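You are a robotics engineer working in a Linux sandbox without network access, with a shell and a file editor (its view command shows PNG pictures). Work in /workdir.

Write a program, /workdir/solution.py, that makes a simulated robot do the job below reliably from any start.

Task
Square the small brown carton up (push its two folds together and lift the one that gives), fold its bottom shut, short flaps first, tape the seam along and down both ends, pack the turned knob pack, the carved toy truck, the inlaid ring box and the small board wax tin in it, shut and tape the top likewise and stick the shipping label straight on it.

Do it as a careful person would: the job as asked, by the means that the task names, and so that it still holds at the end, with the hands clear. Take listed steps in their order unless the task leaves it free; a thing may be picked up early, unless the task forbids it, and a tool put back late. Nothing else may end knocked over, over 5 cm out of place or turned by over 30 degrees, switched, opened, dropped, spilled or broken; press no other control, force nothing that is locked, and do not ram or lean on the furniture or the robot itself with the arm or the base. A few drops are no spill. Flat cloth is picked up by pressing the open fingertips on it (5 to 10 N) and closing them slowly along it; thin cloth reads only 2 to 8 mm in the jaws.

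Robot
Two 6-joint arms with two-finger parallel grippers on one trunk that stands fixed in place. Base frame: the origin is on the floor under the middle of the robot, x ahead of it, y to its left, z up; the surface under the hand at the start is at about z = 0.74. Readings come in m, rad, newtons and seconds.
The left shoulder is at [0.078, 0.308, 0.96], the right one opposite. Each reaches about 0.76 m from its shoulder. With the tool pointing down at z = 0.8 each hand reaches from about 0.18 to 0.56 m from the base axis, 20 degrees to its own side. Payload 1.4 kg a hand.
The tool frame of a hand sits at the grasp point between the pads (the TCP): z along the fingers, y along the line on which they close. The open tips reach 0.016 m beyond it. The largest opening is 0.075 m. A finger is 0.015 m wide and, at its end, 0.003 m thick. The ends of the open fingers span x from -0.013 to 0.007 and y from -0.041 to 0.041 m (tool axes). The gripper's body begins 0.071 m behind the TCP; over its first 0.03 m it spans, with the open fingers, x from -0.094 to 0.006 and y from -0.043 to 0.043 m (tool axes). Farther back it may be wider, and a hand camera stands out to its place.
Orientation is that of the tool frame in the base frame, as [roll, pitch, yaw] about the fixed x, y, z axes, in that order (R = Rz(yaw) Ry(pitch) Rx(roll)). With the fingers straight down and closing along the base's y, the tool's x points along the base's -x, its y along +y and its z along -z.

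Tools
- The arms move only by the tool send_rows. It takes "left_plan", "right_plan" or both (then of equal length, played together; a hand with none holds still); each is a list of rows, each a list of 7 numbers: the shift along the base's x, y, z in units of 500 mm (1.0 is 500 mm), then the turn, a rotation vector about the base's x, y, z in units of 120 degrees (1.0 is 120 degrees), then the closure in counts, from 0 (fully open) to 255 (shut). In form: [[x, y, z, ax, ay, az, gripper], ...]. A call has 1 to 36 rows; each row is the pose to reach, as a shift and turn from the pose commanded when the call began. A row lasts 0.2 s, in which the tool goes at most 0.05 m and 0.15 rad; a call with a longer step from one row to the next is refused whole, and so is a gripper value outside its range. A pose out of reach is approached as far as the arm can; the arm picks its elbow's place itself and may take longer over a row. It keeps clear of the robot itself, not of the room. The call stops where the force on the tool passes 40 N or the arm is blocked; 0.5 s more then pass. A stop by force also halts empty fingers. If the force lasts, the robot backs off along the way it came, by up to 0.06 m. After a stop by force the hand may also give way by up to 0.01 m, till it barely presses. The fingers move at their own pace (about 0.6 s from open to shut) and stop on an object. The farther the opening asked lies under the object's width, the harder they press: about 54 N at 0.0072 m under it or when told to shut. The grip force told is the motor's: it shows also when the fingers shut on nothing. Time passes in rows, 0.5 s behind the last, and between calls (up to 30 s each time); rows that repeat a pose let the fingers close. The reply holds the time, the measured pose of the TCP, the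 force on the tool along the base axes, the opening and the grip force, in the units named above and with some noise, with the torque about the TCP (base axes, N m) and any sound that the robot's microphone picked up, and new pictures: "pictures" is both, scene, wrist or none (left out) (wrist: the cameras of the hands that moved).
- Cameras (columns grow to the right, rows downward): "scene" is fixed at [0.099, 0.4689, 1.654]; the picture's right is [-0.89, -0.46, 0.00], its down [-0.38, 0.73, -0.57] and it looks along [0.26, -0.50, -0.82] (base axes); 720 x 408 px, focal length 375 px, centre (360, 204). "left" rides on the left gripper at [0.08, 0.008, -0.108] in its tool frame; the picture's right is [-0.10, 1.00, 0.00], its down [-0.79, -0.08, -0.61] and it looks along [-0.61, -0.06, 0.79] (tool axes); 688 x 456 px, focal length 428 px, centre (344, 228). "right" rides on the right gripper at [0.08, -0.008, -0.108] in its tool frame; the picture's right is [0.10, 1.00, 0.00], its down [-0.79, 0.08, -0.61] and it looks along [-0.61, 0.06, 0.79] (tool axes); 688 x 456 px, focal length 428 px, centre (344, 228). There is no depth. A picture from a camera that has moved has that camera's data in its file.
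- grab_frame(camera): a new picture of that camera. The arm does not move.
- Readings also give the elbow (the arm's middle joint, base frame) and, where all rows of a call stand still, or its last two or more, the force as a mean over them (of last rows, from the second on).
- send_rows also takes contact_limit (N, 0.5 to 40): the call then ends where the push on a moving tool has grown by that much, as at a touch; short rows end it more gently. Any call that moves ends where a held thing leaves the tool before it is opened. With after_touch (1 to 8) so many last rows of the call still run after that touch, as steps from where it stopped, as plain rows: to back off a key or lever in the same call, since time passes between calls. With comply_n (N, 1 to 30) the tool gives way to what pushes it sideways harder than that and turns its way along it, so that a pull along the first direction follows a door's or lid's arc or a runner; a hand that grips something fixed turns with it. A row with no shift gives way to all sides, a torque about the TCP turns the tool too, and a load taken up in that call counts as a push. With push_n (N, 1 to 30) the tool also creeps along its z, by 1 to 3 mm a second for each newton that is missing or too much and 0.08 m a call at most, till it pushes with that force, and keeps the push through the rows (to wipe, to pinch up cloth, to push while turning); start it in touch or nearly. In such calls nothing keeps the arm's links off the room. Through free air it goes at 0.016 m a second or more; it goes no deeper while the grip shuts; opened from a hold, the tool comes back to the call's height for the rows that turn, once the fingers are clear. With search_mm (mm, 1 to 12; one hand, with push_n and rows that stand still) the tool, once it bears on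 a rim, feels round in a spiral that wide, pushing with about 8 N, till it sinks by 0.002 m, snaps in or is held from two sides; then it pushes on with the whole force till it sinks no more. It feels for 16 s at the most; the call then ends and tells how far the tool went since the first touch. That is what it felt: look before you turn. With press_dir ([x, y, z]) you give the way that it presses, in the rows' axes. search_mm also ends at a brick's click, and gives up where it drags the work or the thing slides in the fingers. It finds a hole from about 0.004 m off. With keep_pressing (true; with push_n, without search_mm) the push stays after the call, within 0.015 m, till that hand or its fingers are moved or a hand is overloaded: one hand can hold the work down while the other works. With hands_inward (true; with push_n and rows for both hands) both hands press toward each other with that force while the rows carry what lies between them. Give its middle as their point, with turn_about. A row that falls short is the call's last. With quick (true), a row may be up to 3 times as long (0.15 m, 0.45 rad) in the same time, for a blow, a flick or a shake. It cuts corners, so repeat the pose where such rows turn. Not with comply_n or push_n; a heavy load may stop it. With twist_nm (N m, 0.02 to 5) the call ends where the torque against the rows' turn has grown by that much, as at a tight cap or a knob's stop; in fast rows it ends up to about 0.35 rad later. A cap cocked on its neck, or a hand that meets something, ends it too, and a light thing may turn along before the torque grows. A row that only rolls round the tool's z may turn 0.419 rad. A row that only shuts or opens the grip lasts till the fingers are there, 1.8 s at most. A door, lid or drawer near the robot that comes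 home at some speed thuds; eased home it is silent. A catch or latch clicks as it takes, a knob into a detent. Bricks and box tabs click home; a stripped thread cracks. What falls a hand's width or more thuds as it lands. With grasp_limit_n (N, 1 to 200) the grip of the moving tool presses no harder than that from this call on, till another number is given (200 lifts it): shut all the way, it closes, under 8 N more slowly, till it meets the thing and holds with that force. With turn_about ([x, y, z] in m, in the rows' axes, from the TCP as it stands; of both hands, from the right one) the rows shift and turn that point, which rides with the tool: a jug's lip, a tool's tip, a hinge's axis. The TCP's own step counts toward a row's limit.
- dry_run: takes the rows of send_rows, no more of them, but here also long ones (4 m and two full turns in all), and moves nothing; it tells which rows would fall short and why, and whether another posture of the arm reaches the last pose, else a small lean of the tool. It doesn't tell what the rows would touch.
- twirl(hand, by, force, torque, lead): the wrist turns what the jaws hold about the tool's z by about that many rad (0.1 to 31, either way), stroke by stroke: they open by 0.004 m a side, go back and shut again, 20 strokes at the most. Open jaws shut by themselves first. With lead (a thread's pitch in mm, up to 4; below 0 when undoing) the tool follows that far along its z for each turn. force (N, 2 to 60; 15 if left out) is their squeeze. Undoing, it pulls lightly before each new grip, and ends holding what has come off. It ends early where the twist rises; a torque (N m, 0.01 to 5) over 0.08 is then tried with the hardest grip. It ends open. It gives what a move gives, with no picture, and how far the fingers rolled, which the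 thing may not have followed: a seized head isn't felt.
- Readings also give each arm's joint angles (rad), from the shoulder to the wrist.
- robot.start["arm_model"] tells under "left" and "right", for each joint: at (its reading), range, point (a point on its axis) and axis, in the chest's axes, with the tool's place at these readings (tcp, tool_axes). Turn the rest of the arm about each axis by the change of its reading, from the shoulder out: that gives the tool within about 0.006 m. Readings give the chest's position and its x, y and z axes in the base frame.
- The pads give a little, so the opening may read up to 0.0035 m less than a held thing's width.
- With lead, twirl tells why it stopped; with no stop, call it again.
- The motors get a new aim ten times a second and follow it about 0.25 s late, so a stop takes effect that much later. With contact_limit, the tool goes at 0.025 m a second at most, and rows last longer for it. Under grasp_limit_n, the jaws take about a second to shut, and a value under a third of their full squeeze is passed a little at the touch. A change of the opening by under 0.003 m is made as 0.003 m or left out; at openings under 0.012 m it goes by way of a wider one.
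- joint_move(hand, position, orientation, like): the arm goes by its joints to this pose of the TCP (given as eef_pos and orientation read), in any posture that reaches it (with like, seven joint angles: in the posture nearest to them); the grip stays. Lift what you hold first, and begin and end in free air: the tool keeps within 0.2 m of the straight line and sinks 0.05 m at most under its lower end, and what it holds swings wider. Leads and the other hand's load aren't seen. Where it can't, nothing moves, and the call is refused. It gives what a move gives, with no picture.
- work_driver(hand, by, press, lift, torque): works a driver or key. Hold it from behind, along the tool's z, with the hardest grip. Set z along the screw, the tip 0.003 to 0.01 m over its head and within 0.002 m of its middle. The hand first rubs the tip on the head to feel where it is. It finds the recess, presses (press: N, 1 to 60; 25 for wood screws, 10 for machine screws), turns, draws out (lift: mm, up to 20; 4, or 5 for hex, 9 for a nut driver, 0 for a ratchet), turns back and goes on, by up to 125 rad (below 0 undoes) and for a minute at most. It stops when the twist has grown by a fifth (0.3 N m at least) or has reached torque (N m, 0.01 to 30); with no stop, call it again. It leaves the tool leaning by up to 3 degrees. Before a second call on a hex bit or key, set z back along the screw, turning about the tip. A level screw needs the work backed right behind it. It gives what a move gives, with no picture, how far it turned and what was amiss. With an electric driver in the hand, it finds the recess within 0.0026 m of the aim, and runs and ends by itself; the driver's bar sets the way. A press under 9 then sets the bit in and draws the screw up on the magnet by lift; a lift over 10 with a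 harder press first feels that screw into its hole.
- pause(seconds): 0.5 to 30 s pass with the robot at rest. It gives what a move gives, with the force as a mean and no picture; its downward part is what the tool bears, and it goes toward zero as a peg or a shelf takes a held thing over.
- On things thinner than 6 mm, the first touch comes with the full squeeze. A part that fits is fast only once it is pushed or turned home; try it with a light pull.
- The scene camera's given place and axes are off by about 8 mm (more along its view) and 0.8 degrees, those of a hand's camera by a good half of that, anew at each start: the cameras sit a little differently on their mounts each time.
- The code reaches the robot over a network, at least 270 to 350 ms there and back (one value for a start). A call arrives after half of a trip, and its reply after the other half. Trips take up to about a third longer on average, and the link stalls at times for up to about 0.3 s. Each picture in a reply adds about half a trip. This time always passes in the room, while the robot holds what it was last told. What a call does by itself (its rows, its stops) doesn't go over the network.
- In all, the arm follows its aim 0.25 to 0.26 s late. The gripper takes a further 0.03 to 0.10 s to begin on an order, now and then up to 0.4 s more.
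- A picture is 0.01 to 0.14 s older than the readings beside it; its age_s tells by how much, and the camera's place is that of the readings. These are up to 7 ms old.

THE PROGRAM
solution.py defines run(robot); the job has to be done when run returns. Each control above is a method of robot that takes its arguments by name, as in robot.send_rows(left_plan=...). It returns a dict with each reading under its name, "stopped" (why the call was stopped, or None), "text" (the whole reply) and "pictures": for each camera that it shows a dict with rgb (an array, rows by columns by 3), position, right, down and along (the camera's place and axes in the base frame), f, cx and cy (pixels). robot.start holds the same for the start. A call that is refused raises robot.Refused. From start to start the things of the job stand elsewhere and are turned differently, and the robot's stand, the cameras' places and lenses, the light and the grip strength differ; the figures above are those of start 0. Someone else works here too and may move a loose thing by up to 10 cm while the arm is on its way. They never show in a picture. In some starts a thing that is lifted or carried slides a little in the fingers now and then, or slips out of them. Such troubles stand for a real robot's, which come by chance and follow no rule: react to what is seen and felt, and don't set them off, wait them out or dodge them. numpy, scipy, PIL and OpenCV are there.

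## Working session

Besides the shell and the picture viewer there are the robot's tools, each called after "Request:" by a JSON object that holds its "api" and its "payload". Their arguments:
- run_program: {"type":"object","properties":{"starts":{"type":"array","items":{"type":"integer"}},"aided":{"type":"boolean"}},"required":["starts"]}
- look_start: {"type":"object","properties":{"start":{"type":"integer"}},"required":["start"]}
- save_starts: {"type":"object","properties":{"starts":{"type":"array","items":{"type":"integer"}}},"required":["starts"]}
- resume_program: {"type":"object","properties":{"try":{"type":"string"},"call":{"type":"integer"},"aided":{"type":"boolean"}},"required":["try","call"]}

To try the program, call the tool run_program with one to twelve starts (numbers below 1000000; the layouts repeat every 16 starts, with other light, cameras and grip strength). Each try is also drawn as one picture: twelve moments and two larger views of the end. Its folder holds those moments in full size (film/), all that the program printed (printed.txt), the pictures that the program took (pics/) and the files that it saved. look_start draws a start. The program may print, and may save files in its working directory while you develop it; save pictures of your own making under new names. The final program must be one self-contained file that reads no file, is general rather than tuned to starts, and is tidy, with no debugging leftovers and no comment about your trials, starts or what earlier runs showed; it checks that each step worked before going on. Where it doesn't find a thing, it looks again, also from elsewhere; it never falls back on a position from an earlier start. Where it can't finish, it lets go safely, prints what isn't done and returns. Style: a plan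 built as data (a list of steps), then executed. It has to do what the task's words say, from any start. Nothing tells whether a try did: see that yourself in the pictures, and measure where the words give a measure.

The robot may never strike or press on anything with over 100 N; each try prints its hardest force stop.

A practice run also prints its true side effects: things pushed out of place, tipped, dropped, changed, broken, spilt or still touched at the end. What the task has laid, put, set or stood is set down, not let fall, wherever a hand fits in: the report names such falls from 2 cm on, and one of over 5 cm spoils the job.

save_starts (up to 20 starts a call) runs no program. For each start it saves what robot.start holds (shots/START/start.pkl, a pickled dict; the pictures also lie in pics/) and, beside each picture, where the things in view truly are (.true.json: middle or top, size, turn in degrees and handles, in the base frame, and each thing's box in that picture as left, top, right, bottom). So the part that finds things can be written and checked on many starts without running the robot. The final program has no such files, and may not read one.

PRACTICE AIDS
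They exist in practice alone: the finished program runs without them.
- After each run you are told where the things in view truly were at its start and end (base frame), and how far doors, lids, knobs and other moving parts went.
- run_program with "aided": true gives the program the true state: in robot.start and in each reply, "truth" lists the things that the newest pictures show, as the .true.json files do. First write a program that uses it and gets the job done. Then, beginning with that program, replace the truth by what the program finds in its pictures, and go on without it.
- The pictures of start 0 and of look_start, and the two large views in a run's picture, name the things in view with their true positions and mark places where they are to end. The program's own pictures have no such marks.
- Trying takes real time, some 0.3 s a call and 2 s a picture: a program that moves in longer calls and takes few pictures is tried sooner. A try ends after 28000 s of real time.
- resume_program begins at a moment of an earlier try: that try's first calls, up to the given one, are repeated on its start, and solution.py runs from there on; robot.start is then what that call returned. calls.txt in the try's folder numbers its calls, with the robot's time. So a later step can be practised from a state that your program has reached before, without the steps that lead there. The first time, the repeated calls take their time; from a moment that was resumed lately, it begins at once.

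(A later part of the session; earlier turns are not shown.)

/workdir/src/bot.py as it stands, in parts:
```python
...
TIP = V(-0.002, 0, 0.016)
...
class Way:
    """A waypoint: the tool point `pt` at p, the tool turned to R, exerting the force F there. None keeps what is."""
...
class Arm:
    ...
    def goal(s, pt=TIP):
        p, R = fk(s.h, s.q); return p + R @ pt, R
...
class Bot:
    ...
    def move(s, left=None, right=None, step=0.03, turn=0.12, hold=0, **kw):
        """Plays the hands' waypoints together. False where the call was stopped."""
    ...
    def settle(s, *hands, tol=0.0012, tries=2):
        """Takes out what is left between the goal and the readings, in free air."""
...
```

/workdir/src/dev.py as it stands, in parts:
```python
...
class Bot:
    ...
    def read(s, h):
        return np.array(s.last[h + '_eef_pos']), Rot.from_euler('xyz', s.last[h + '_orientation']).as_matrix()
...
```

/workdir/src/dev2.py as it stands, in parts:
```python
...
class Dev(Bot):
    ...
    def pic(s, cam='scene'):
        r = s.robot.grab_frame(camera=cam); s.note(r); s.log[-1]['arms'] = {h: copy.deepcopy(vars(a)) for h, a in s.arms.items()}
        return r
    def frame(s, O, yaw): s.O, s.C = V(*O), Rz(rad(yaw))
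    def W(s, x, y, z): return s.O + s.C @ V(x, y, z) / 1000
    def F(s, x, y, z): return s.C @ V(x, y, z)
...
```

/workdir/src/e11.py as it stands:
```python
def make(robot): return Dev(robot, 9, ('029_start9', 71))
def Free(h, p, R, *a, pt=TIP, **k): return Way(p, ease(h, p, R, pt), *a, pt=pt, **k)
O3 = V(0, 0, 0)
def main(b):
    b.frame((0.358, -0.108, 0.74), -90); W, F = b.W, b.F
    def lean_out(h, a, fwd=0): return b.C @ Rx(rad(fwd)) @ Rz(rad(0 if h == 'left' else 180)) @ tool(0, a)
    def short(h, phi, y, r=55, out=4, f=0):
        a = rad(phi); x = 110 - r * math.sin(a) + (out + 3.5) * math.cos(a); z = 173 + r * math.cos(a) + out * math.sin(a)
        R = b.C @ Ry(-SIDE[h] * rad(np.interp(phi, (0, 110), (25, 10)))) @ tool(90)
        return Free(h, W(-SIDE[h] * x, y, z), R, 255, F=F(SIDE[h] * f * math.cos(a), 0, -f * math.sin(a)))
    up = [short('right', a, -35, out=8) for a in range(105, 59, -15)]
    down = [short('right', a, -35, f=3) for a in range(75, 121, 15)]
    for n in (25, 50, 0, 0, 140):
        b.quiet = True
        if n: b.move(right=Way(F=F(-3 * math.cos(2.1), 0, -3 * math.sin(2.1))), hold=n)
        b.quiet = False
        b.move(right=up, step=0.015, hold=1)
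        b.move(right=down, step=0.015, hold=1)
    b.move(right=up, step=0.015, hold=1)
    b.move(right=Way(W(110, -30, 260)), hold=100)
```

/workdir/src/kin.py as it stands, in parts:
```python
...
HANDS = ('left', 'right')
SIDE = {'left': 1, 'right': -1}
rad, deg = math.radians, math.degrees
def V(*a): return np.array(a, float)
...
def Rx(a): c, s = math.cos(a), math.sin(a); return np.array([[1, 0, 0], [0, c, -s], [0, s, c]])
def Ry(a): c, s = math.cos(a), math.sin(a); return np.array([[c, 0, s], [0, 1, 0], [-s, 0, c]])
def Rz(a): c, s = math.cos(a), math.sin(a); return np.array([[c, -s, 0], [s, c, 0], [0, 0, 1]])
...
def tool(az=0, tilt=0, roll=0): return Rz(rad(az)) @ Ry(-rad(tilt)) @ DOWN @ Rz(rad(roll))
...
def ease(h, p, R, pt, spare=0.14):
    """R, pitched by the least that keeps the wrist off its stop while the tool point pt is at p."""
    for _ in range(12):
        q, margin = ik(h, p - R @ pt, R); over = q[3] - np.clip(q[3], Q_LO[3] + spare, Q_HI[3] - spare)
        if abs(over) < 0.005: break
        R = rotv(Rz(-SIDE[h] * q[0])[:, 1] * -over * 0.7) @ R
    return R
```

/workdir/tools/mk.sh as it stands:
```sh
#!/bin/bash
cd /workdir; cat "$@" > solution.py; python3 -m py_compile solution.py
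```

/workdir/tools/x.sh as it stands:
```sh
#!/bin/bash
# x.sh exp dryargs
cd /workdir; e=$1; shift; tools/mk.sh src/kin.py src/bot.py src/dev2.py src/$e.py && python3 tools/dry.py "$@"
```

```bash
cd /workdir; python3 - <<'E'
s=open('src/e11.py').read()
s=s.replace("('029_start9', 71)","('029_start9', 74)")
s=s[:s.index("    up = [short")]+"""    def deep(h, phi, f, r=50):
        a = rad(phi); x = 110 - r * math.sin(a) + 5 * math.cos(a); z = 173 + r * math.cos(a) + 4 * math.sin(a)
        return Free(h, W(-SIDE[h] * x, 0, z), lean_out(h, np.interp(phi, (90, 160), (30, 5))), 255, F=F(SIDE[h] * f * math.cos(a), 0, -f * math.sin(a)))
    b.move(right=Free('right', W(90, 0, 250), lean_out('right', 30), joints=True))
    b.move(right=[deep('right', a, 3) for a in range(75, 136, 15)], step=0.015, hold=1)
    for a in (145, 155, 165):
        b.move(right=deep('right', a, 4), hold=1)
    b.move(right=Way(F=F(3, 0, -2)), hold=15)
    b.move(right=[deep('right', a, 0) for a in range(150, 59, -15)], step=0.015, hold=1)
"""
open('src/e11.py','w').write(s)
E
tools/x.sh e11 029_start9 74
```

```text
dry ok
```

Request:
{"api": "resume_program", "payload": {"try": "029_start9", "call": 74, "aided": true}}

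```text
start 9: the program ran to its end; ended at 180 s after 7 calls; force stops 0; side effects: gp carton front bottom is still touched; picture: runs/031_start9/film.png
truly, at the start (base frame, m): small brown carton middle [0.464, -0.133, 0.742], turned -95.0 degrees; turned knob pack middle [0.32, 0.332, 0.758], turned -18.0 degrees; small brown carton inside top [0.419, -0.129, 0.818], turned -95.0 degrees; carved toy truck middle [0.323, 0.158, 0.759], turned -51.0 degrees; inlaid ring box middle [0.426, 0.146, 0.759], turned -104.0 degrees; small board wax tin middle [0.573, 0.263, 0.755], turned -50.0 degrees; shipping label middle [0.575, 0.106, 0.815], turned -115.0 degrees; small brown carton left bottom flap middle [0.382, -0.091, 0.748], turned to 0.0 degrees (shut 90.0, open 0.0); small brown carton front bottom flap middle [0.375, -0.125, 0.742], turned to 0.0 degrees (shut 90.0, open 0.0); small brown carton left wall middle [0.467, -0.098, 0.748], turned to 2.0 degrees (shut 90.0, open 0.0); small brown carton back bottom flap middle [0.362, -0.274, 0.751], turned to 0.0 degrees (shut 90.0, open 0.0); small brown carton left top flap middle [0.552, -0.106, 0.748], turned to 0.0 degrees (shut 90.0, open 0.0); small brown carton back wall middle [0.45, -0.283, 0.751], turned to 178.0 degrees (shut 90.0, open 0.0); small brown carton front top flap middle [0.552, -0.141, 0.742], turned to 0.0 degrees (shut 90.0, open 0.0); label feeder middle [0.599, 0.095, 0.777], turned -115.0 degrees; small brown carton back top flap middle [0.538, -0.291, 0.751], turned to 0.0 degrees (shut 90.0, open 0.0)
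truly, at the end (base frame, m): small brown carton middle [0.279, -0.103, 0.866], turned -92.0 degrees; turned knob pack middle [0.32, 0.332, 0.758], turned -18.0 degrees; small brown carton inside top [0.356, -0.106, 0.911], turned -92.0 degrees; carved toy truck middle [0.323, 0.158, 0.759], turned -51.0 degrees; inlaid ring box middle [0.426, 0.146, 0.759], turned -104.0 degrees; small board wax tin middle [0.573, 0.263, 0.755], turned -50.0 degrees; shipping label middle [0.575, 0.106, 0.815], turned -115.0 degrees; small brown carton right bottom flap middle [0.354, -0.183, 0.917], turned to 84.1 degrees (shut 90.0, open 0.0); small brown carton front bottom flap middle [0.278, -0.103, 0.955], turned to -0.8 degrees (shut 90.0, open 0.0); small brown carton right wall middle [0.352, -0.221, 0.866], turned to 87.4 degrees (shut 90.0, open 0.0); small brown carton back bottom flap middle [0.433, -0.115, 0.955], turned to -0.9 degrees (shut 90.0, open 0.0); small brown carton left bottom flap middle [0.36, 0.002, 0.951], turned to 0.9 degrees (shut 90.0, open 0.0); small brown carton back wall middle [0.432, -0.115, 0.866], turned to 92.6 degrees (shut 90.0, open 0.0); small brown carton left wall middle [0.36, 0.003, 0.866], turned to 87.4 degrees (shut 90.0, open 0.0); small brown carton back top flap middle [0.432, -0.115, 0.778], turned to 0.1 degrees (shut 90.0, open 0.0); small brown carton front top flap middle [0.28, -0.103, 0.778], turned to 1.0 degrees (shut 90.0, open 0.0)
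truly, parts that move: small brown carton left bottom flap turns from 90 (shut) to 0 (open) degrees: 0 at the start, 0 to 0.9 on the way, 0.9 at the end; small brown carton front bottom flap turns from 90 (shut) to 0 (open) degrees: 0 at the start, -1 to 0 on the way, -0.8 at the end; small brown carton left wall turns from 90 (shut) to 0 (open) degrees: 2 at the start, 2 to 87.4 on the way, 87.4 at the end; small brown carton back bottom flap turns from 90 (shut) to 0 (open) degrees: 0 at the start, -0.9 to 0 on the way, -0.9 at the end; small brown carton left top flap turns from 90 (shut) to 0 (open) degrees: 0 at the start, 0 to 1.3 on the way, 1.3 at the end; small brown carton back wall turns from 90 (shut) to 0 (open) degrees: 178 at the start, 92.6 to 178 on the way, 92.6 at the end; small brown carton front top flap turns from 90 (shut) to 0 (open) degrees: 0 at the start, -1.1 to 1 on the way, 1 at the end; small brown carton back top flap turns from 90 (shut) to 0 (open) degrees: 0 at the start, 0 to 0.3 on the way, 0.1 at the end
#75 r [90 -0 250] F[-0 0 0] bb=-1 fb=-1 ft=-1 lb=1 lW=87 rb=72 rW=87 c[285 -99 866] -90 t90
#76 r [65 6 142] F[3 -1 -2] bb=-1 fb=-1 lb=1 lW=86 rb=132 rW=86 c[285 -99 866] -90 t90
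#77 r [69 6 135] F[5 -1 -2] bb=-1 fb=-1 lb=1 lW=86 rb=136 rW=86 c[281 -102 866] -91 t90
#78 r [72 8 133] F[6 -1 -2] bb=-1 fb=-1 lb=1 lW=86 rb=138 rW=86 c[279 -103 866] -92 t90
#79 r [77 16 133] F[6 -2 -2] bb=-1 fb=-1 lb=1 lW=86 rb=140 rW=86 c[279 -103 866] -92 t90
#80 r [77 17 131] F[5 -2 -2] bb=-1 fb=-1 lb=1 lW=86 rb=140 rW=86 c[279 -103 866] -92 t90
#81 r [70 -1 200] F[-0 0 1] bb=-1 fb=-1 lb=1 lW=87 rb=84 rW=87 c[279 -103 866] -92 t90
```

```bash
cd /workdir; cat >> src/dev2.py <<'E'
O3 = V(0, 0, 0)
def Free(h, p, R, *a, pt=TIP, **k): return Way(p, ease(h, p, R, pt), *a, pt=pt, **k)
def stand_frame(b):
    t = b.T['carton']; th = rad([v for n, v in b.T.items() if n in ('carton left wall', 'carton right wall')][0]['now'])
    C = Rz(rad(t['yaw'])); b.frame(V(*t['centre'][:2], 0.74) + C @ V(0.075 * math.cos(th), 0.0768, 0), t['yaw'])
def lean_out(b, h, a, fwd=0): return b.C @ Rx(rad(fwd)) @ Rz(rad(0 if h == 'left' else 180)) @ tool(0, a)
E
cat > src/e12.py <<'E'
def make(robot): return Dev(robot, 9, ('031_start9', 81))
def main(b):
    W, F = b.W, b.F; stand_frame(b)
    def short(h, phi, y, r=55, out=4, f=0):
        a = rad(phi); x = 110 - r * math.sin(a) + (out + 3.5) * math.cos(a); z = 173 + r * math.cos(a) + out * math.sin(a)
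        R = b.C @ Ry(-SIDE[h] * rad(np.interp(phi, (0, 110), (25, 10)))) @ tool(90)
        return Free(h, W(-SIDE[h] * x, y, z), R, 255, F=F(SIDE[h] * f * math.cos(a), 0, -f * math.sin(a)))
    def deep(h, phi, f, r=50):
        a = rad(phi); x = 110 - r * math.sin(a) + 5 * math.cos(a); z = 173 + r * math.cos(a) + 4 * math.sin(a)
        return Free(h, W(-SIDE[h] * x, 0, z), lean_out(b, h, np.interp(phi, (90, 160), (30, 5))), 255, F=F(SIDE[h] * f * math.cos(a), 0, -f * math.sin(a)))
    b.move(left=Way(grip=120, pt=O3), right=Way(W(110, -10, 280)), hold=3)
    b.move(left=Way(W(-100, -77, 295), pt=O3))
    stand_frame(b)
    R = lean_out(b, 'right', 40)
    b.move(left=Free('left', W(-160, -55, 280), short('left', 0, -57).R, 255, joints=True), right=Free('right', W(100, -77, 295), R, 120, pt=O3, joints=True))
    b.move(right=Free('right', W(50, -77, 238), R, pt=O3), left=short('left', 0, -50, 55, 15), hold=1); b.settle('left', 'right')
    b.move(right=Way(grip=255, pt=O3, F=(0, 0, -3)), hold=3)
    for a0, a1 in ((0, 45), (45, 90)):
        b.move(left=[short('left', a, np.interp(a, (45, 90), (-50, 0)), f=min(a, 25) / 25 * 4) for a in range(a0, a1 + 1, 15)], step=0.012, hold=1)
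    b.move(left=[deep('left', a, 3) for a in range(90, 136, 15)] + [deep('left', 140, 7)], step=0.015, hold=20)
    b.move(left=[deep('left', a, 0) for a in range(135, 59, -15)], step=0.015, hold=1)
    # left takes the far flap
    stand_frame(b); R = lean_out(b, 'left', 45) @ Rz(math.pi * 0)
    b.move(left=[Way(W(-110, 0, 290)), Free('left', W(-90, 77, 295), R, 120, pt=O3, joints=True), Free('left', W(-40, 77, 238), R, pt=O3)], hold=1); b.settle('left')
    b.move(left=Way(grip=255, pt=O3, F=(0, 0, -3)), right=Way(grip=120, pt=O3), hold=3)
    b.move(right=Way(W(100, -77, 295), pt=O3))
    def near(phi, f, r=58):
        a = rad(phi); y = -75 + r * math.sin(a) - 7 * math.cos(a); z = 176.5 + r * math.cos(a) + 4 * math.sin(a)
        return Free('right', W(30, y, z), lean_out(b, 'right', 40, 30), 255, F=F(0, f * math.cos(a), -f * math.sin(a)))
    b.move(right=[Way(W(80, -110, 280), near(0, 0).R, 255), near(-15, 0)], hold=1)
    b.pic()
    for a0, a1 in ((0, 15), (15, 30), (30, 60), (60, 90)):
        b.move(right=[near(a, min(a, 25) / 25 * 6) for a in range(a0, a1 + 1, 15)], step=0.012, hold=1)
    b.pic()
E
tools/x.sh e12 031_start9 81
```

```text
dry ok
```

Request:
{"api": "resume_program", "payload": {"try": "031_start9", "call": 81, "aided": true}}

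```text
start 9: the program ran to its end; ended at 229 s after 24 calls; force stops 0; side effects: gp carton is still touched; gp carton back bottom is still touched; picture: runs/032_start9/film.png
truly, at the start (base frame, m): small brown carton middle [0.464, -0.133, 0.742], turned -95.0 degrees; turned knob pack middle [0.32, 0.332, 0.758], turned -18.0 degrees; small brown carton inside top [0.419, -0.129, 0.818], turned -95.0 degrees; carved toy truck middle [0.323, 0.158, 0.759], turned -51.0 degrees; inlaid ring box middle [0.426, 0.146, 0.759], turned -104.0 degrees; small board wax tin middle [0.573, 0.263, 0.755], turned -50.0 degrees; shipping label middle [0.575, 0.106, 0.815], turned -115.0 degrees; small brown carton left bottom flap middle [0.382, -0.091, 0.748], turned to 0.0 degrees (shut 90.0, open 0.0); small brown carton front bottom flap middle [0.375, -0.125, 0.742], turned to 0.0 degrees (shut 90.0, open 0.0); small brown carton left wall middle [0.467, -0.098, 0.748], turned to 2.0 degrees (shut 90.0, open 0.0); small brown carton back bottom flap middle [0.362, -0.274, 0.751], turned to 0.0 degrees (shut 90.0, open 0.0); small brown carton left top flap middle [0.552, -0.106, 0.748], turned to 0.0 degrees (shut 90.0, open 0.0); small brown carton back wall middle [0.45, -0.283, 0.751], turned to 178.0 degrees (shut 90.0, open 0.0); small brown carton front top flap middle [0.552, -0.141, 0.742], turned to 0.0 degrees (shut 90.0, open 0.0); label feeder middle [0.599, 0.095, 0.777], turned -115.0 degrees; small brown carton back top flap middle [0.538, -0.291, 0.751], turned to 0.0 degrees (shut 90.0, open 0.0)
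truly, at the end (base frame, m): small brown carton middle [0.335, -0.085, 0.865], turned -91.0 degrees; turned knob pack middle [0.32, 0.332, 0.758], turned -18.0 degrees; small brown carton inside top [0.411, -0.086, 0.91], turned -91.0 degrees; carved toy truck middle [0.323, 0.158, 0.759], turned -51.0 degrees; inlaid ring box middle [0.426, 0.146, 0.759], turned -104.0 degrees; small board wax tin middle [0.573, 0.263, 0.755], turned -50.0 degrees; small brown carton back bottom flap middle [0.484, -0.093, 0.955], turned to 4.7 degrees (shut 90.0, open 0.0); small brown carton front bottom flap middle [0.335, -0.085, 0.954], turned to 1.5 degrees (shut 90.0, open 0.0); small brown carton right bottom flap middle [0.412, -0.163, 0.916], turned to 84.0 degrees (shut 90.0, open 0.0); small brown carton left bottom flap middle [0.411, -0.015, 0.912], turned to 90.1 degrees (shut 90.0, open 0.0); small brown carton back wall middle [0.489, -0.093, 0.867], turned to 92.2 degrees (shut 90.0, open 0.0); small brown carton right wall middle [0.411, -0.201, 0.866], turned to 87.8 degrees (shut 90.0, open 0.0); small brown carton left wall middle [0.413, 0.023, 0.866], turned to 87.8 degrees (shut 90.0, open 0.0); small brown carton front top flap middle [0.327, -0.085, 0.777], turned to -13.9 degrees (shut 90.0, open 0.0); small brown carton back top flap middle [0.489, -0.093, 0.778], turned to 0.9 degrees (shut 90.0, open 0.0); small brown carton left top flap middle [0.414, 0.022, 0.781], turned to 1.2 degrees (shut 90.0, open 0.0)
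truly, parts that move: small brown carton left bottom flap turns from 90 (shut) to 0 (open) degrees: 0 at the start, 0 to 152.8 on the way, 90.1 at the end; small brown carton front bottom flap turns from 90 (shut) to 0 (open) degrees: 0 at the start, -1 to 6.8 on the way, 1.5 at the end; small brown carton left wall turns from 90 (shut) to 0 (open) degrees: 2 at the start, 2 to 92.4 on the way, 87.8 at the end; small brown carton back bottom flap turns from 90 (shut) to 0 (open) degrees: 0 at the start, -1.4 to 4.7 on the way, 4.7 at the end; small brown carton left top flap turns from 90 (shut) to 0 (open) degrees: 0 at the start, 0 to 1.3 on the way, 1.2 at the end; small brown carton back wall turns from 90 (shut) to 0 (open) degrees: 178 at the start, 87.6 to 178 on the way, 92.2 at the end; small brown carton front top flap turns from 90 (shut) to 0 (open) degrees: 0 at the start, -13.9 to 1 on the way, -13.9 at the end; small brown carton back top flap turns from 90 (shut) to 0 (open) degrees: 0 at the start, 0 to 1.5 on the way, 0.9 at the end
#82 l [-45 -82 241] F[-0 -0 1] gap 39.6 r [111 -10 280] F[-0 0 -1] bb=-1 fb=-1 ft=1 lb=1 lt=1 lW=87 rb=84 rW=87 c[279 -103 866] -92 t90
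#83 l [-96 -79 302] F[1 0 -1] gap 39.6 bb=-1 fb=-1 lb=1 lt=1 lW=87 rb=84 rW=87 c[279 -103 866] -92 t90
#84 l [-157 -57 287] F[1 1 0] r [102 -77 295] F[-1 -0 -1] gap 40.1 bb=-1 fb=-1 lb=1 lt=1 lW=87 rb=84 rW=87 c[279 -103 866] -92 t90
#85 l [-127 -52 236] F[1 1 -0] r [51 -77 238] F[-1 0 -1] gap 40.1 bb=-1 fb=-1 ft=1 lb=1 lt=1 lW=87 rb=84 rW=87 c[279 -103 866] -92 t90
#86 l [-128 -51 226] F[1 1 -0] bb=-1 fb=-1 ft=1 lb=1 lt=1 lW=87 rb=84 rW=87 c[279 -103 866] -92 t90
#87 l [-128 -51 227] F[1 1 1] bb=-1 fb=-1 ft=1 lb=1 lt=1 lW=87 rb=84 rW=87 c[279 -103 866] -92 t90
#88 r [51 -78 234] F[0 -0 -2] gap 2.6 bb=-1 fb=1 ft=1 lb=1 lt=1 lW=87 rb=84 rW=87 c[279 -103 866] -92 t90
#89 l [-78 -50 219] F[5 0 -3] bb=-1 fb=1 ft=1 lb=42 lt=1 lW=87 rb=84 rW=87 c[279 -103 866] -92 t90
#90 l [-61 -19 180] F[2 3 -5] bb=-1 ft=-2 lb=86 lt=1 lW=88 rb=84 rW=88 c[283 -103 866] -93 t90
#92 l [-91 -9 131] F[-3 1 -4] bb=-1 ft=-1 lb=153 lt=1 lW=92 rb=84 rW=92 c[285 -103 866] -94 t90
#93 l [-66 -0 206] F[1 1 -1] bb=-1 ft=-1 lb=91 lt=1 lW=92 rb=84 rW=92 c[285 -103 866] -94 t90
#94 l [-36 75 248] F[0 0 -0] gap 40.1 bb=-1 bt=1 ft=-1 lb=90 lW=92 rb=84 rW=92 c[285 -103 866] -93 t90
#95 l [-26 76 226] F[-0 0 0] gap 40.1 bb=-1 bt=1 ft=-1 lb=90 lW=92 rb=84 rW=92 c[285 -103 866] -93 t90
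#96 l [-29 78 226] F[0 -0 0] gap 40.1 bb=-1 bt=1 ft=-1 lb=90 lW=92 rb=84 rW=92 c[285 -103 866] -93 t90
#97 l [-43 76 228] F[0 0 -2] gap 2.6 r [57 -80 234] F[1 -1 2] gap 39.6 bt=1 ft=-1 lb=90 lW=88 rb=84 rW=88 c[286 -89 869] -95 t91
#98 r [101 -77 294] F[-0 0 0] gap 39.6 bt=1 lb=90 lt=1 lW=88 rb=84 rW=88 c[286 -89 869] -95 t91
#99 r [31 -98 230] F[-1 1 -0] bt=1 ft=-1 lb=90 lW=88 rb=84 rW=88 c[286 -89 869] -95 t91
#101 r [33 -64 231] F[0 2 0] bb=1 bt=2 fb=5 ft=-1 lb=90 lW=89 rb=84 rW=89 c[296 -90 870] -93 t91
#102 r [36 -51 222] F[-0 4 -2] bb=2 bt=2 fb=7 ft=-1 lb=90 lW=90 rb=84 rW=90 c[310 -92 867] -92 t90
#103 r [40 -48 183] F[-1 5 -3] bb=3 bt=1 fb=2 ft=-2 lb=90 lW=89 rb=84 rW=89 c[317 -91 867] -92 t90
#104 r [34 -31 173] F[-4 6 -11] bb=5 bt=1 fb=2 ft=-14 lb=90 lW=88 rb=84 rW=88 c[335 -85 865] -91 t89
```

```bash
cd /workdir; cat > src/e12.py <<'E'
def make(robot): return Dev(robot, 9, ('032_start9', 96))
def main(b):
    W, F = b.W, b.F; stand_frame(b)
    b.move(left=Way(grip=255), hold=3)
    b.move(left=Way(F=(0, 0, -3)), right=Way(grip=120, pt=O3), hold=3)
    b.move(right=Way(W(100, -77, 295), pt=O3))
    stand_frame(b)
    Rn = b.C @ Ry(rad(15)) @ tool(90, 5)
    def near(phi, f):
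        a = rad(phi); s = rad(max(phi, 30)); n = max(phi, 30)
        y = -75 + 75 * math.sin(a) - 22 * math.sin(s) - 8 * math.cos(s); z = 176.5 + 75 * math.cos(a) - 22 * math.cos(s) + 4 * math.sin(s)
        G = F(0, f * math.cos(s), -f * math.sin(s))
        return dict(right=Free('right', W(35, y, z), Rn, 255, F=G), left=Way(F=V(-G[0], -G[1], -4)))
    def seq(*L): return {h: [w[h] for w in L] for h in HANDS}
    b.move(right=[Free('right', W(60, -115, 280), Rn, 255, joints=True), near(-12, 0)['right']], hold=1); b.settle('right')
    for a0, a1 in ((0, 15), (15, 30), (30, 45), (45, 60), (60, 90)):
        b.move(**seq(*[near(a, min(a, 15) / 15 * 6) for a in range(a0, a1 + 1, 15)]), step=0.012, hold=1)
    b.pic()
    p0, R0 = b.left.goal(O3); H = W(0, 0, 0) + b.F(0, (b.C.T @ (p0 - b.O))[1], 0.1765)
    def far(phi, f):
        Q = b.C @ Rx(rad(phi)) @ b.C.T
        return Way(H + Q @ (p0 - H), Q @ R0, pt=O3, F=(0, 0, -f))
    for a in (15, 30, 45, 60):
        b.move(left=far(a, 4), step=0.012, turn=0.06, hold=1)
    b.pic()
E
tools/x.sh e12 032_start9 96
```

```text
dry ok
```

Request:
{"api": "resume_program", "payload": {"try": "032_start9", "call": 96, "aided": true}}

```text
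start 9: the program ran to its end; ended at 247 s after 17 calls; force stops 0; side effects: gp carton back bottom is still touched; gp carton front bottom is still touched; picture: runs/033_start9/film.png
truly, at the start (base frame, m): small brown carton middle [0.464, -0.133, 0.742], turned -95.0 degrees; turned knob pack middle [0.32, 0.332, 0.758], turned -18.0 degrees; small brown carton inside top [0.419, -0.129, 0.818], turned -95.0 degrees; carved toy truck middle [0.323, 0.158, 0.759], turned -51.0 degrees; inlaid ring box middle [0.426, 0.146, 0.759], turned -104.0 degrees; small board wax tin middle [0.573, 0.263, 0.755], turned -50.0 degrees; shipping label middle [0.575, 0.106, 0.815], turned -115.0 degrees; small brown carton left bottom flap middle [0.382, -0.091, 0.748], turned to 0.0 degrees (shut 90.0, open 0.0); small brown carton front bottom flap middle [0.375, -0.125, 0.742], turned to 0.0 degrees (shut 90.0, open 0.0); small brown carton left wall middle [0.467, -0.098, 0.748], turned to 2.0 degrees (shut 90.0, open 0.0); small brown carton back bottom flap middle [0.362, -0.274, 0.751], turned to 0.0 degrees (shut 90.0, open 0.0); small brown carton left top flap middle [0.552, -0.106, 0.748], turned to 0.0 degrees (shut 90.0, open 0.0); small brown carton back wall middle [0.45, -0.283, 0.751], turned to 178.0 degrees (shut 90.0, open 0.0); small brown carton front top flap middle [0.552, -0.141, 0.742], turned to 0.0 degrees (shut 90.0, open 0.0); label feeder middle [0.599, 0.095, 0.777], turned -115.0 degrees; small brown carton back top flap middle [0.538, -0.291, 0.751], turned to 0.0 degrees (shut 90.0, open 0.0)
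truly, at the end (base frame, m): small brown carton middle [0.332, -0.093, 0.856], turned -86.0 degrees; turned knob pack middle [0.32, 0.332, 0.758], turned -18.0 degrees; small brown carton inside top [0.393, -0.088, 0.92], turned -86.0 degrees; carved toy truck middle [0.323, 0.158, 0.759], turned -51.0 degrees; inlaid ring box middle [0.426, 0.146, 0.759], turned -104.0 degrees; small board wax tin middle [0.573, 0.263, 0.755], turned -50.0 degrees; shipping label middle [0.575, 0.106, 0.815], turned -115.0 degrees; small brown carton back bottom flap middle [0.432, -0.092, 0.966], turned to 44.0 degrees (shut 90.0, open 0.0); small brown carton front bottom flap middle [0.342, -0.092, 0.935], turned to 55.4 degrees (shut 90.0, open 0.0); small brown carton left bottom flap middle [0.386, -0.018, 0.922], turned to 90.1 degrees (shut 90.0, open 0.0); small brown carton right bottom flap middle [0.399, -0.165, 0.924], turned to 88.6 degrees (shut 90.0, open 0.0); small brown carton back wall middle [0.479, -0.089, 0.899], turned to 92.6 degrees (shut 90.0, open 0.0); small brown carton right wall middle [0.413, -0.202, 0.878], turned to 87.3 degrees (shut 90.0, open 0.0); small brown carton front top flap middle [0.328, -0.093, 0.774], turned to -43.9 degrees (shut 90.0, open 0.0); small brown carton back top flap middle [0.503, -0.087, 0.813], turned to 0.9 degrees (shut 90.0, open 0.0); small brown carton right top flap middle [0.437, -0.201, 0.796], turned to 0.1 degrees (shut 90.0, open 0.0)
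truly, parts that move: small brown carton left bottom flap turns from 90 (shut) to 0 (open) degrees: 0 at the start, 0 to 152.8 on the way, 90.1 at the end; small brown carton front bottom flap turns from 90 (shut) to 0 (open) degrees: 0 at the start, -0.8 to 55.4 on the way, 55.4 at the end; small brown carton left wall turns from 90 (shut) to 0 (open) degrees: 2 at the start, 2 to 92.4 on the way, 87.3 at the end; small brown carton back bottom flap turns from 90 (shut) to 0 (open) degrees: 0 at the start, -1.4 to 44.1 on the way, 44 at the end; small brown carton left top flap turns from 90 (shut) to 0 (open) degrees: 0 at the start, 0 to 1.3 on the way, 1.2 at the end; small brown carton back wall turns from 90 (shut) to 0 (open) degrees: 178 at the start, 87.6 to 178 on the way, 92.6 at the end; small brown carton front top flap turns from 90 (shut) to 0 (open) degrees: 0 at the start, -43.9 to 1 on the way, -43.9 at the end; small brown carton back top flap turns from 90 (shut) to 0 (open) degrees: 0 at the start, 0 to 11.5 on the way, 0.9 at the end
#97 l [-26 76 227] F[0 1 -1] gap 2.6 bb=-1 bt=1 ft=-1 lb=90 lW=92 rb=84 rW=92 c[285 -103 866] -94 t90
#98 l [-26 76 226] F[1 1 -3] gap 2.6 r [57 -82 234] F[1 -1 2] gap 39.6 bb=-1 bt=1 ft=-1 lb=90 lW=90 rb=84 rW=90 c[286 -94 866] -94 t90
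#99 r [102 -79 293] F[-0 0 0] gap 39.6 bb=-1 bt=1 lb=90 lt=1 lW=88 rb=84 rW=88 c[286 -90 867] -95 t90
#100 r [37 -108 231] F[-0 -0 -1] bb=-1 bt=1 ft=-1 lb=90 lt=1 lW=88 rb=84 rW=88 c[286 -90 867] -95 t90
#101 r [34 -109 231] F[0 -0 1] bb=-1 bt=1 ft=-1 lb=90 lt=1 lW=88 rb=84 rW=88 c[286 -90 867] -95 t90
#102 r [34 -108 234] F[-0 -0 -1] bb=-1 bt=1 ft=-1 lb=90 lt=1 lW=88 rb=84 rW=88 c[286 -90 867] -95 t90
#103 l [-20 72 225] F[-0 -4 -4] gap 2.6 r [38 -68 230] F[-1 4 -3] bt=1 fb=20 ft=-1 lb=90 lt=1 lW=89 rb=84 rW=89 c[287 -92 868] -94 t91
#104 l [-20 72 225] F[-0 -4 -4] gap 2.6 r [37 -51 223] F[-1 5 -3] bt=1 fb=34 ft=-1 lb=90 lW=87 rb=84 rW=87 c[288 -88 868] -94 t91
#105 l [-20 75 225] F[-0 -4 -4] gap 2.6 r [39 -49 214] F[-0 5 -4] bt=5 fb=38 ft=-1 lb=90 lW=87 rb=84 rW=87 c[292 -88 866] -94 t90
#106 l [-21 78 225] F[-1 -3 -3] gap 2.6 r [38 -50 205] F[-0 5 -6] bb=1 bt=7 fb=41 ft=-1 lb=90 lW=88 rb=84 rW=88 c[295 -89 866] -94 t90
#107 l [-22 88 225] F[-1 -2 -3] gap 2.6 r [40 -56 186] F[-1 5 -11] bb=2 fb=47 ft=-4 lb=90 lW=88 rb=84 rW=88 c[304 -90 866] -94 t90
#109 l [-36 71 233] F[-1 -3 -2] gap 2.6 bb=16 bt=10 fb=47 ft=-4 lb=90 lW=88 rb=85 rW=88 c[304 -90 866] -94 t90
#110 l [-38 56 229] F[-1 -3 -2] gap 2.6 bb=31 bt=7 fb=49 ft=-4 lb=90 lW=89 rb=86 rW=89 c[303 -90 866] -94 t90
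#111 l [-41 42 222] F[3 0 -5] gap 2.6 bb=44 bt=1 fb=49 ft=-2 lb=90 lW=90 rb=87 rW=90 c[302 -90 866] -92 t89
#112 l [-43 39 236] F[5 2 -6] gap 3.4 bb=44 bt=1 fb=55 ft=-44 lb=90 lt=1 lW=87 rb=89 rW=87 c[331 -93 856] -86 t74
```

```bash
cd /workdir; ls; ls src tools; wc -l src/*.py; cat tools/x.sh
```

```text
__pycache__
pics
runs
shots
solution.py
src
start0
tools
src:
base0.py
bot.py
dev.py
dev2.py
e1.py
e10.py
e11.py
e12.py
e2.py
e3.py
e4.py
e5.py
e6.py
e7.py
e8.py
e9.py
kin.py
vis0.py

tools:
ba.py
body.py
cal1.py
cal2.py
common.py
crop.py
dry.py
fr.py
lay.py
mk.sh
pnp.py
sheet.py
top.py
x.sh
  122 src/base0.py
  101 src/bot.py
   94 src/dev.py
   52 src/dev2.py
   28 src/e1.py
   25 src/e10.py
   19 src/e11.py
   25 src/e12.py
   19 src/e2.py
   28 src/e3.py
   30 src/e4.py
   16 src/e5.py
   19 src/e6.py
   27 src/e7.py
   17 src/e8.py
   24 src/e9.py
   75 src/kin.py
   75 src/vis0.py
  796 total
#!/bin/bash
# x.sh exp dryargs
cd /workdir; e=$1; shift; tools/mk.sh src/kin.py src/bot.py src/dev2.py src/$e.py && python3 tools/dry.py "$@"
```

```bash
cd /workdir; cat src/kin.py src/bot.py
```

```text
import math, time, pickle
import numpy as np
import cv2
from scipy.spatial.transform import Rotation as Rot

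TABLE = 0.74
DOWN = np.array([[-1., 0, 0], [0, 1, 0], [0, 0, -1]])
HANDS = ('left', 'right')
SIDE = {'left': 1, 'right': -1}
rad, deg = math.radians, math.degrees
def V(*a): return np.array(a, float)
def rotv(v): return Rot.from_rotvec(v).as_matrix()
def logR(R): return Rot.from_matrix(R).as_rotvec()
def Rx(a): c, s = math.cos(a), math.sin(a); return np.array([[1, 0, 0], [0, c, -s], [0, s, c]])
def Ry(a): c, s = math.cos(a), math.sin(a); return np.array([[c, 0, s], [0, 1, 0], [-s, 0, c]])
def Rz(a): c, s = math.cos(a), math.sin(a); return np.array([[c, -s, 0], [s, c, 0], [0, 0, 1]])
def unit(v): return np.asarray(v, float) / np.linalg.norm(v)
norm = np.linalg.norm
Q_LO = V(-2.583, -1.536, 0.035, -1.536, 0.035, -2.059)
Q_HI = V(3.019, 2.059, 3.054, 1.536, 3.107, 2.059)
UPPER, FORE, FORE_UP, WRIST = 0.264, math.hypot(0.245, 0.06), math.atan2(0.06, 0.245), 0.074
TCP_OFF = V(0.044, 0, 0.1663)
def fk(h, q, full=False):
    s = SIDE[h]; Z = Rz(-s * q[0])
    sh = V(0.06, 0.3 * s, 0.96) + Z[:, 0] * 0.02
    a = q[1]; el = sh + Z @ V(math.sin(a), 0, math.cos(a)) * UPPER
    a += q[2] - math.pi / 2; wr = el + Z @ V(math.cos(a - FORE_UP), 0, -math.sin(a - FORE_UP)) * FORE
    A = Z @ Ry(a + q[3] - math.pi / 2); w = wr - A[:, 2] * WRIST
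    B = A @ Rx(s * (q[4] - math.pi / 2)); R = B @ Rz(s * q[5]) @ DOWN
    p = w + R @ TCP_OFF
    if full: return p, R, np.array([V(0.06, 0.3 * s, 0.96), sh, el, wr, w, w]), np.array([V(0, 0, -s), Z[:, 1], Z[:, 1], Z[:, 1], s * A[:, 0], s * B[:, 2]])
    return p, R
def jac(h, q):
    p, R, P, A = fk(h, q, True)
    return np.vstack([np.cross(A, p - P).T, A.T])
def ik(h, p, R):
    """Joint angles and the margin to the nearest joint limit (negative: out of reach)."""
    s = SIDE[h]; w = p - R @ TCP_OFF - V(0.06, 0.3 * s, 0.96)
    yaw = math.atan2(w[1], w[0]); M = Rz(-yaw) @ R @ DOWN
    a5 = -math.asin(max(-1, min(1, M[1, 2]))); pitch = math.atan2(M[0, 2], M[2, 2]); a6 = math.atan2(M[1, 0], M[1, 1])
    x = math.hypot(w[0], w[1]) - 0.02 + WRIST * math.sin(pitch); z = w[2] + WRIST * math.cos(pitch)
    d = math.hypot(x, z); c = (d * d - UPPER ** 2 - FORE ** 2) / (2 * UPPER * FORE)
    bend = math.acos(max(-1, min(1, c)))
    q2 = math.atan2(x, z) - math.atan2(FORE * math.sin(bend), UPPER + FORE * math.cos(bend)); q3 = bend + FORE_UP
    q = V(-s * yaw, q2, q3, pitch - q2 - q3 + math.pi, s * a5 + math.pi / 2, s * a6)
    return q, min((q - Q_LO).min(), (Q_HI - q).min(), (UPPER + FORE - d) * 10)
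def tool(az=0, tilt=0, roll=0): return Rz(rad(az)) @ Ry(-rad(tilt)) @ DOWN @ Rz(rad(roll))
STIFF = V(65, 65, 65, 12, 10, 10)
def lean(h, p, R, *loads):
    """The pose to aim at so that the hand stays at (p, R) while it exerts the forces: (point in the tool frame, force)."""
    q = ik(h, p, R)[0]
    w = sum(np.r_[F, np.cross(R @ a, F)] for a, F in loads)
    return fk(h, q + jac(h, q).T @ w / STIFF)
HULL = np.array([[-0.044, 0, -0.125, 0.033], [-0.044, 0, -0.085, 0.03], [-0.08, 0, -0.085, 0.015], [0, 0, -0.085, 0.012], [-0.044, 0.03, -0.085, 0.015],
                 [-0.044, -0.03, -0.085, 0.015], [0.08, 0, -0.108, 0.02], [0.04, 0, -0.12, 0.008], [-0.02, 0, -0.04, 0.015], [0, 0, 0.01, 0.004]])
def balls(h, q):
    """The arm as balls: middles and radii."""
    p, R, P, _ = fk(h, q, True)
    arm = [P[2], (P[2] + P[3]) / 2, 0.25 * P[2] + 0.75 * P[3], P[3], P[4]]
    return np.vstack([arm, p + HULL[:, :3] @ R.T]), np.r_[0.04, 0.03, 0.03, 0.035, 0.035, HULL[:, 3]]
def from_box(X, lo, hi):
    d = np.maximum(lo - X, X - hi)
    return norm(np.maximum(d, 0), axis=-1) + np.minimum(d.max(-1), 0)
def room(h, q):
    """How far the arm stays from the robot's own body."""
    X, r = balls(h, q); y = 0.3 * SIDE[h]
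    return (np.min([from_box(X, V(-1, -0.42, 0.822), V(0.165, 0.42, 0.845)), from_box(X, V(-1, -0.074, 0), V(-0.032, 0.074, 1.25)),
                    from_box(X, V(0.06, y, 0.8), V(0.06, y, 0.96)) - 0.057], 0) - r).min() - 0.015
def ease(h, p, R, pt, spare=0.14):
    """R, pitched by the least that keeps the wrist off its stop while the tool point pt is at p."""
    for _ in range(12):
        q, margin = ik(h, p - R @ pt, R); over = q[3] - np.clip(q[3], Q_LO[3] + spare, Q_HI[3] - spare)
        if abs(over) < 0.005: break
        R = rotv(Rz(-SIDE[h] * q[0])[:, 1] * -over * 0.7) @ R
    return R
DRAG = V(4.5, 10, 8.5, 7.5, 6, 7) / 1000
TIP = V(-0.002, 0, 0.016)
class Trouble(Exception): pass
class Way:
    """A waypoint: the tool point `pt` at p, the tool turned to R, exerting the force F there. None keeps what is."""
    def __init__(s, p=None, R=None, grip=None, F=(0, 0, 0), pt=TIP, joints=False):
        s.p, s.R, s.grip, s.F, s.pt, s.joints = p, R, grip, V(*F), pt, joints
class Arm:
    def __init__(s, h, reply):
        s.h = h; s.dq = np.zeros(6); s.load = None
        s.grip = 0 if reply[h + '_finger_gap'] > 0.07 else 255
        s.take(reply); s.reset()
    def take(s, reply):
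        h = s.h
        s.read = V(*reply[h + '_eef_pos']), Rot.from_euler('xyz', reply[h + '_orientation']).as_matrix()
        s.q_read = ik(h, *s.read)[0]
        s.gap = reply[h + '_finger_gap']; s.force = V(*reply[h + '_wrist_force'])
    def reset(s):
        s.cmd = s.read; s.q = s.q_read + s.dq; s.slip = np.zeros(6); s.trim = np.zeros(6); s.push = np.zeros(6)
    def pose(s, pt=TIP):
        p, R = fk(s.h, s.q_read + s.dq); return p + R @ pt, R
    def goal(s, pt=TIP):
        p, R = fk(s.h, s.q); return p + R @ pt, R
    def give(s, q, pt, F):
        return jac(s.h, q).T @ np.r_[F, np.cross(fk(s.h, q)[1] @ pt, F)] / STIFF
    def exerts(s, pt=TIP):
        """The force that the hand exerts at pt, from how far the joints trail their aim."""
        q = s.q_read + s.dq; trail = ik(s.h, *s.cmd)[0] - s.q_read - s.slip * DRAG
        if s.load: trail -= s.give(q, s.load[0], V(0, 0, s.load[1]))
        A = np.array([s.give(q, pt, F) for F in np.eye(3)]).T
        return np.linalg.lstsq(A / DRAG[:, None], trail / DRAG, rcond=None)[0]
    def solve(s, p, R, pt):
        q, margin = ik(s.h, p - R @ pt, R)
        if margin < 0 and norm(fk(s.h, q)[0] + R @ pt - p) > 1e-4 or min((q - s.dq - Q_LO).min(), (Q_HI - q + s.dq).min()) < 0:
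            raise Trouble(f'the {s.h} arm cannot reach {np.round(p, 3)} {np.round(q, 2)}')
        return q
    def ends(s, w):
        p0, R0 = s.goal(w.pt)
        return p0, R0, p0 if w.p is None else V(*w.p), R0 if w.R is None else w.R
    def count(s, w, step, turn):
        p0, R0, p1, R1 = s.ends(w)
        n = max(norm(p1 - p0) / step, norm(logR(R1 @ R0.T)) / turn)
        return math.ceil(max(n, abs(s.solve(p1, R1, w.pt) - s.q).max() / turn, 1) - 1e-6)
    def rows(s, w, n):
        p0, R0, p1, R1 = s.ends(w); q0, q1 = s.q, s.solve(p1, R1, w.pt)
        push0, push1 = s.push, s.give(q1, w.pt, w.F); turn = logR(R1 @ R0.T); out = []
        if w.grip is not None: s.grip = w.grip
        for k in np.arange(1, n + 1) / n:
            q = q0 + (q1 - q0) * k if w.joints else s.solve(p0 + (p1 - p0) * k, rotv(turn * k) @ R0, w.pt)
            s.slip = np.clip(s.slip + (q - s.q) / 0.003, -1, 1); s.trim = s.trim * np.exp(-abs(q - s.q) / 0.015)
            s.q, s.push = q, push0 + (push1 - push0) * k
            aim = q - s.dq + s.slip * DRAG + s.push + s.trim
            if s.load: aim = aim + s.give(q, s.load[0], V(0, 0, s.load[1]))
            out.append((*fk(s.h, np.clip(aim, Q_LO + 0.003, Q_HI - 0.003)), s.grip))
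        return out
class Bot:
    def __init__(s, robot):
        s.robot = robot; s.last = robot.start
        s.arms = {h: Arm(h, robot.start) for h in HANDS}
        s.left, s.right = s.arms['left'], s.arms['right']
    def send(s, **kw):
        s.last = s.robot.send_rows(**kw)
        for a in s.arms.values(): a.take(s.last)
    def move(s, left=None, right=None, step=0.03, turn=0.12, hold=0, **kw):
        """Plays the hands' waypoints together. False where the call was stopped."""
        ways = {s.arms[h]: w if isinstance(w, list) else [w] for h, w in (('left', left), ('right', right)) if w}
        rows = {a: [] for a in ways}; before = {a: dict(vars(a)) for a in ways}
        try:
            for k in range(max(map(len, ways.values()))):
                now = {a: w[k] for a, w in ways.items() if k < len(w)}
                n = max(a.count(w, step, turn) for a, w in now.items())
                for a in ways: rows[a] += a.rows(now[a], n) if a in now else rows[a][-1:] * n
        except Trouble:
            for a in ways: vars(a).update(before[a])
            raise
        fine = {a: [(*a.cmd, a.grip)] for a in ways}
        for k in range(len(rows[a])):
            n = math.ceil(max(max(norm(rows[a][k][0] - fine[a][-1][0]) / 0.048, norm(logR(rows[a][k][1] @ fine[a][-1][1].T)) / 0.145, 1e-3) for a in ways))
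            for a in ways:
                (p0, R0, _), (p1, R1, grip) = fine[a][-1], rows[a][k]
                fine[a] += [(p0 + (p1 - p0) * j / n, rotv(logR(R1 @ R0.T) * j / n) @ R0, grip) for j in range(1, n + 1)]
        fine = {a: r[1:] + r[-1:] * hold for a, r in fine.items()}
        for k in range(0, len(fine[a]), 36):
            s.send(**{a.h + '_plan': [[*map(float, (p - a.cmd[0]) / 0.5), *map(float, logR(R @ a.cmd[1].T) / rad(120)), int(grip)]
                                      for p, R, grip in r[k:k + 36]] for a, r in fine.items()}, **kw)
            if s.last['stopped'] or 'out of reach' in s.last['text']:
                for a in ways: a.reset()
                return False
            for a, r in fine.items(): a.cmd = r[k:k + 36][-1][:2]
        return True
    def settle(s, *hands, tol=0.0012, tries=2):
        """Takes out what is left between the goal and the readings, in free air."""
        for _ in range(tries):
            off = [s.arms[h] for h in hands if norm(s.arms[h].pose()[0] - s.arms[h].goal()[0]) > tol]
            if not off: return
            for a in off:
                miss = a.q - a.q_read - a.dq
                miss *= abs(miss) > 0.002
                slip = np.where(miss == 0, a.slip, np.sign(miss))
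                a.trim = a.trim + miss * (0.5 + 0.5 * (slip * a.slip > 0.5)); a.slip = slip
            s.move(**{a.h: Way() for a in off}, hold=1)
```

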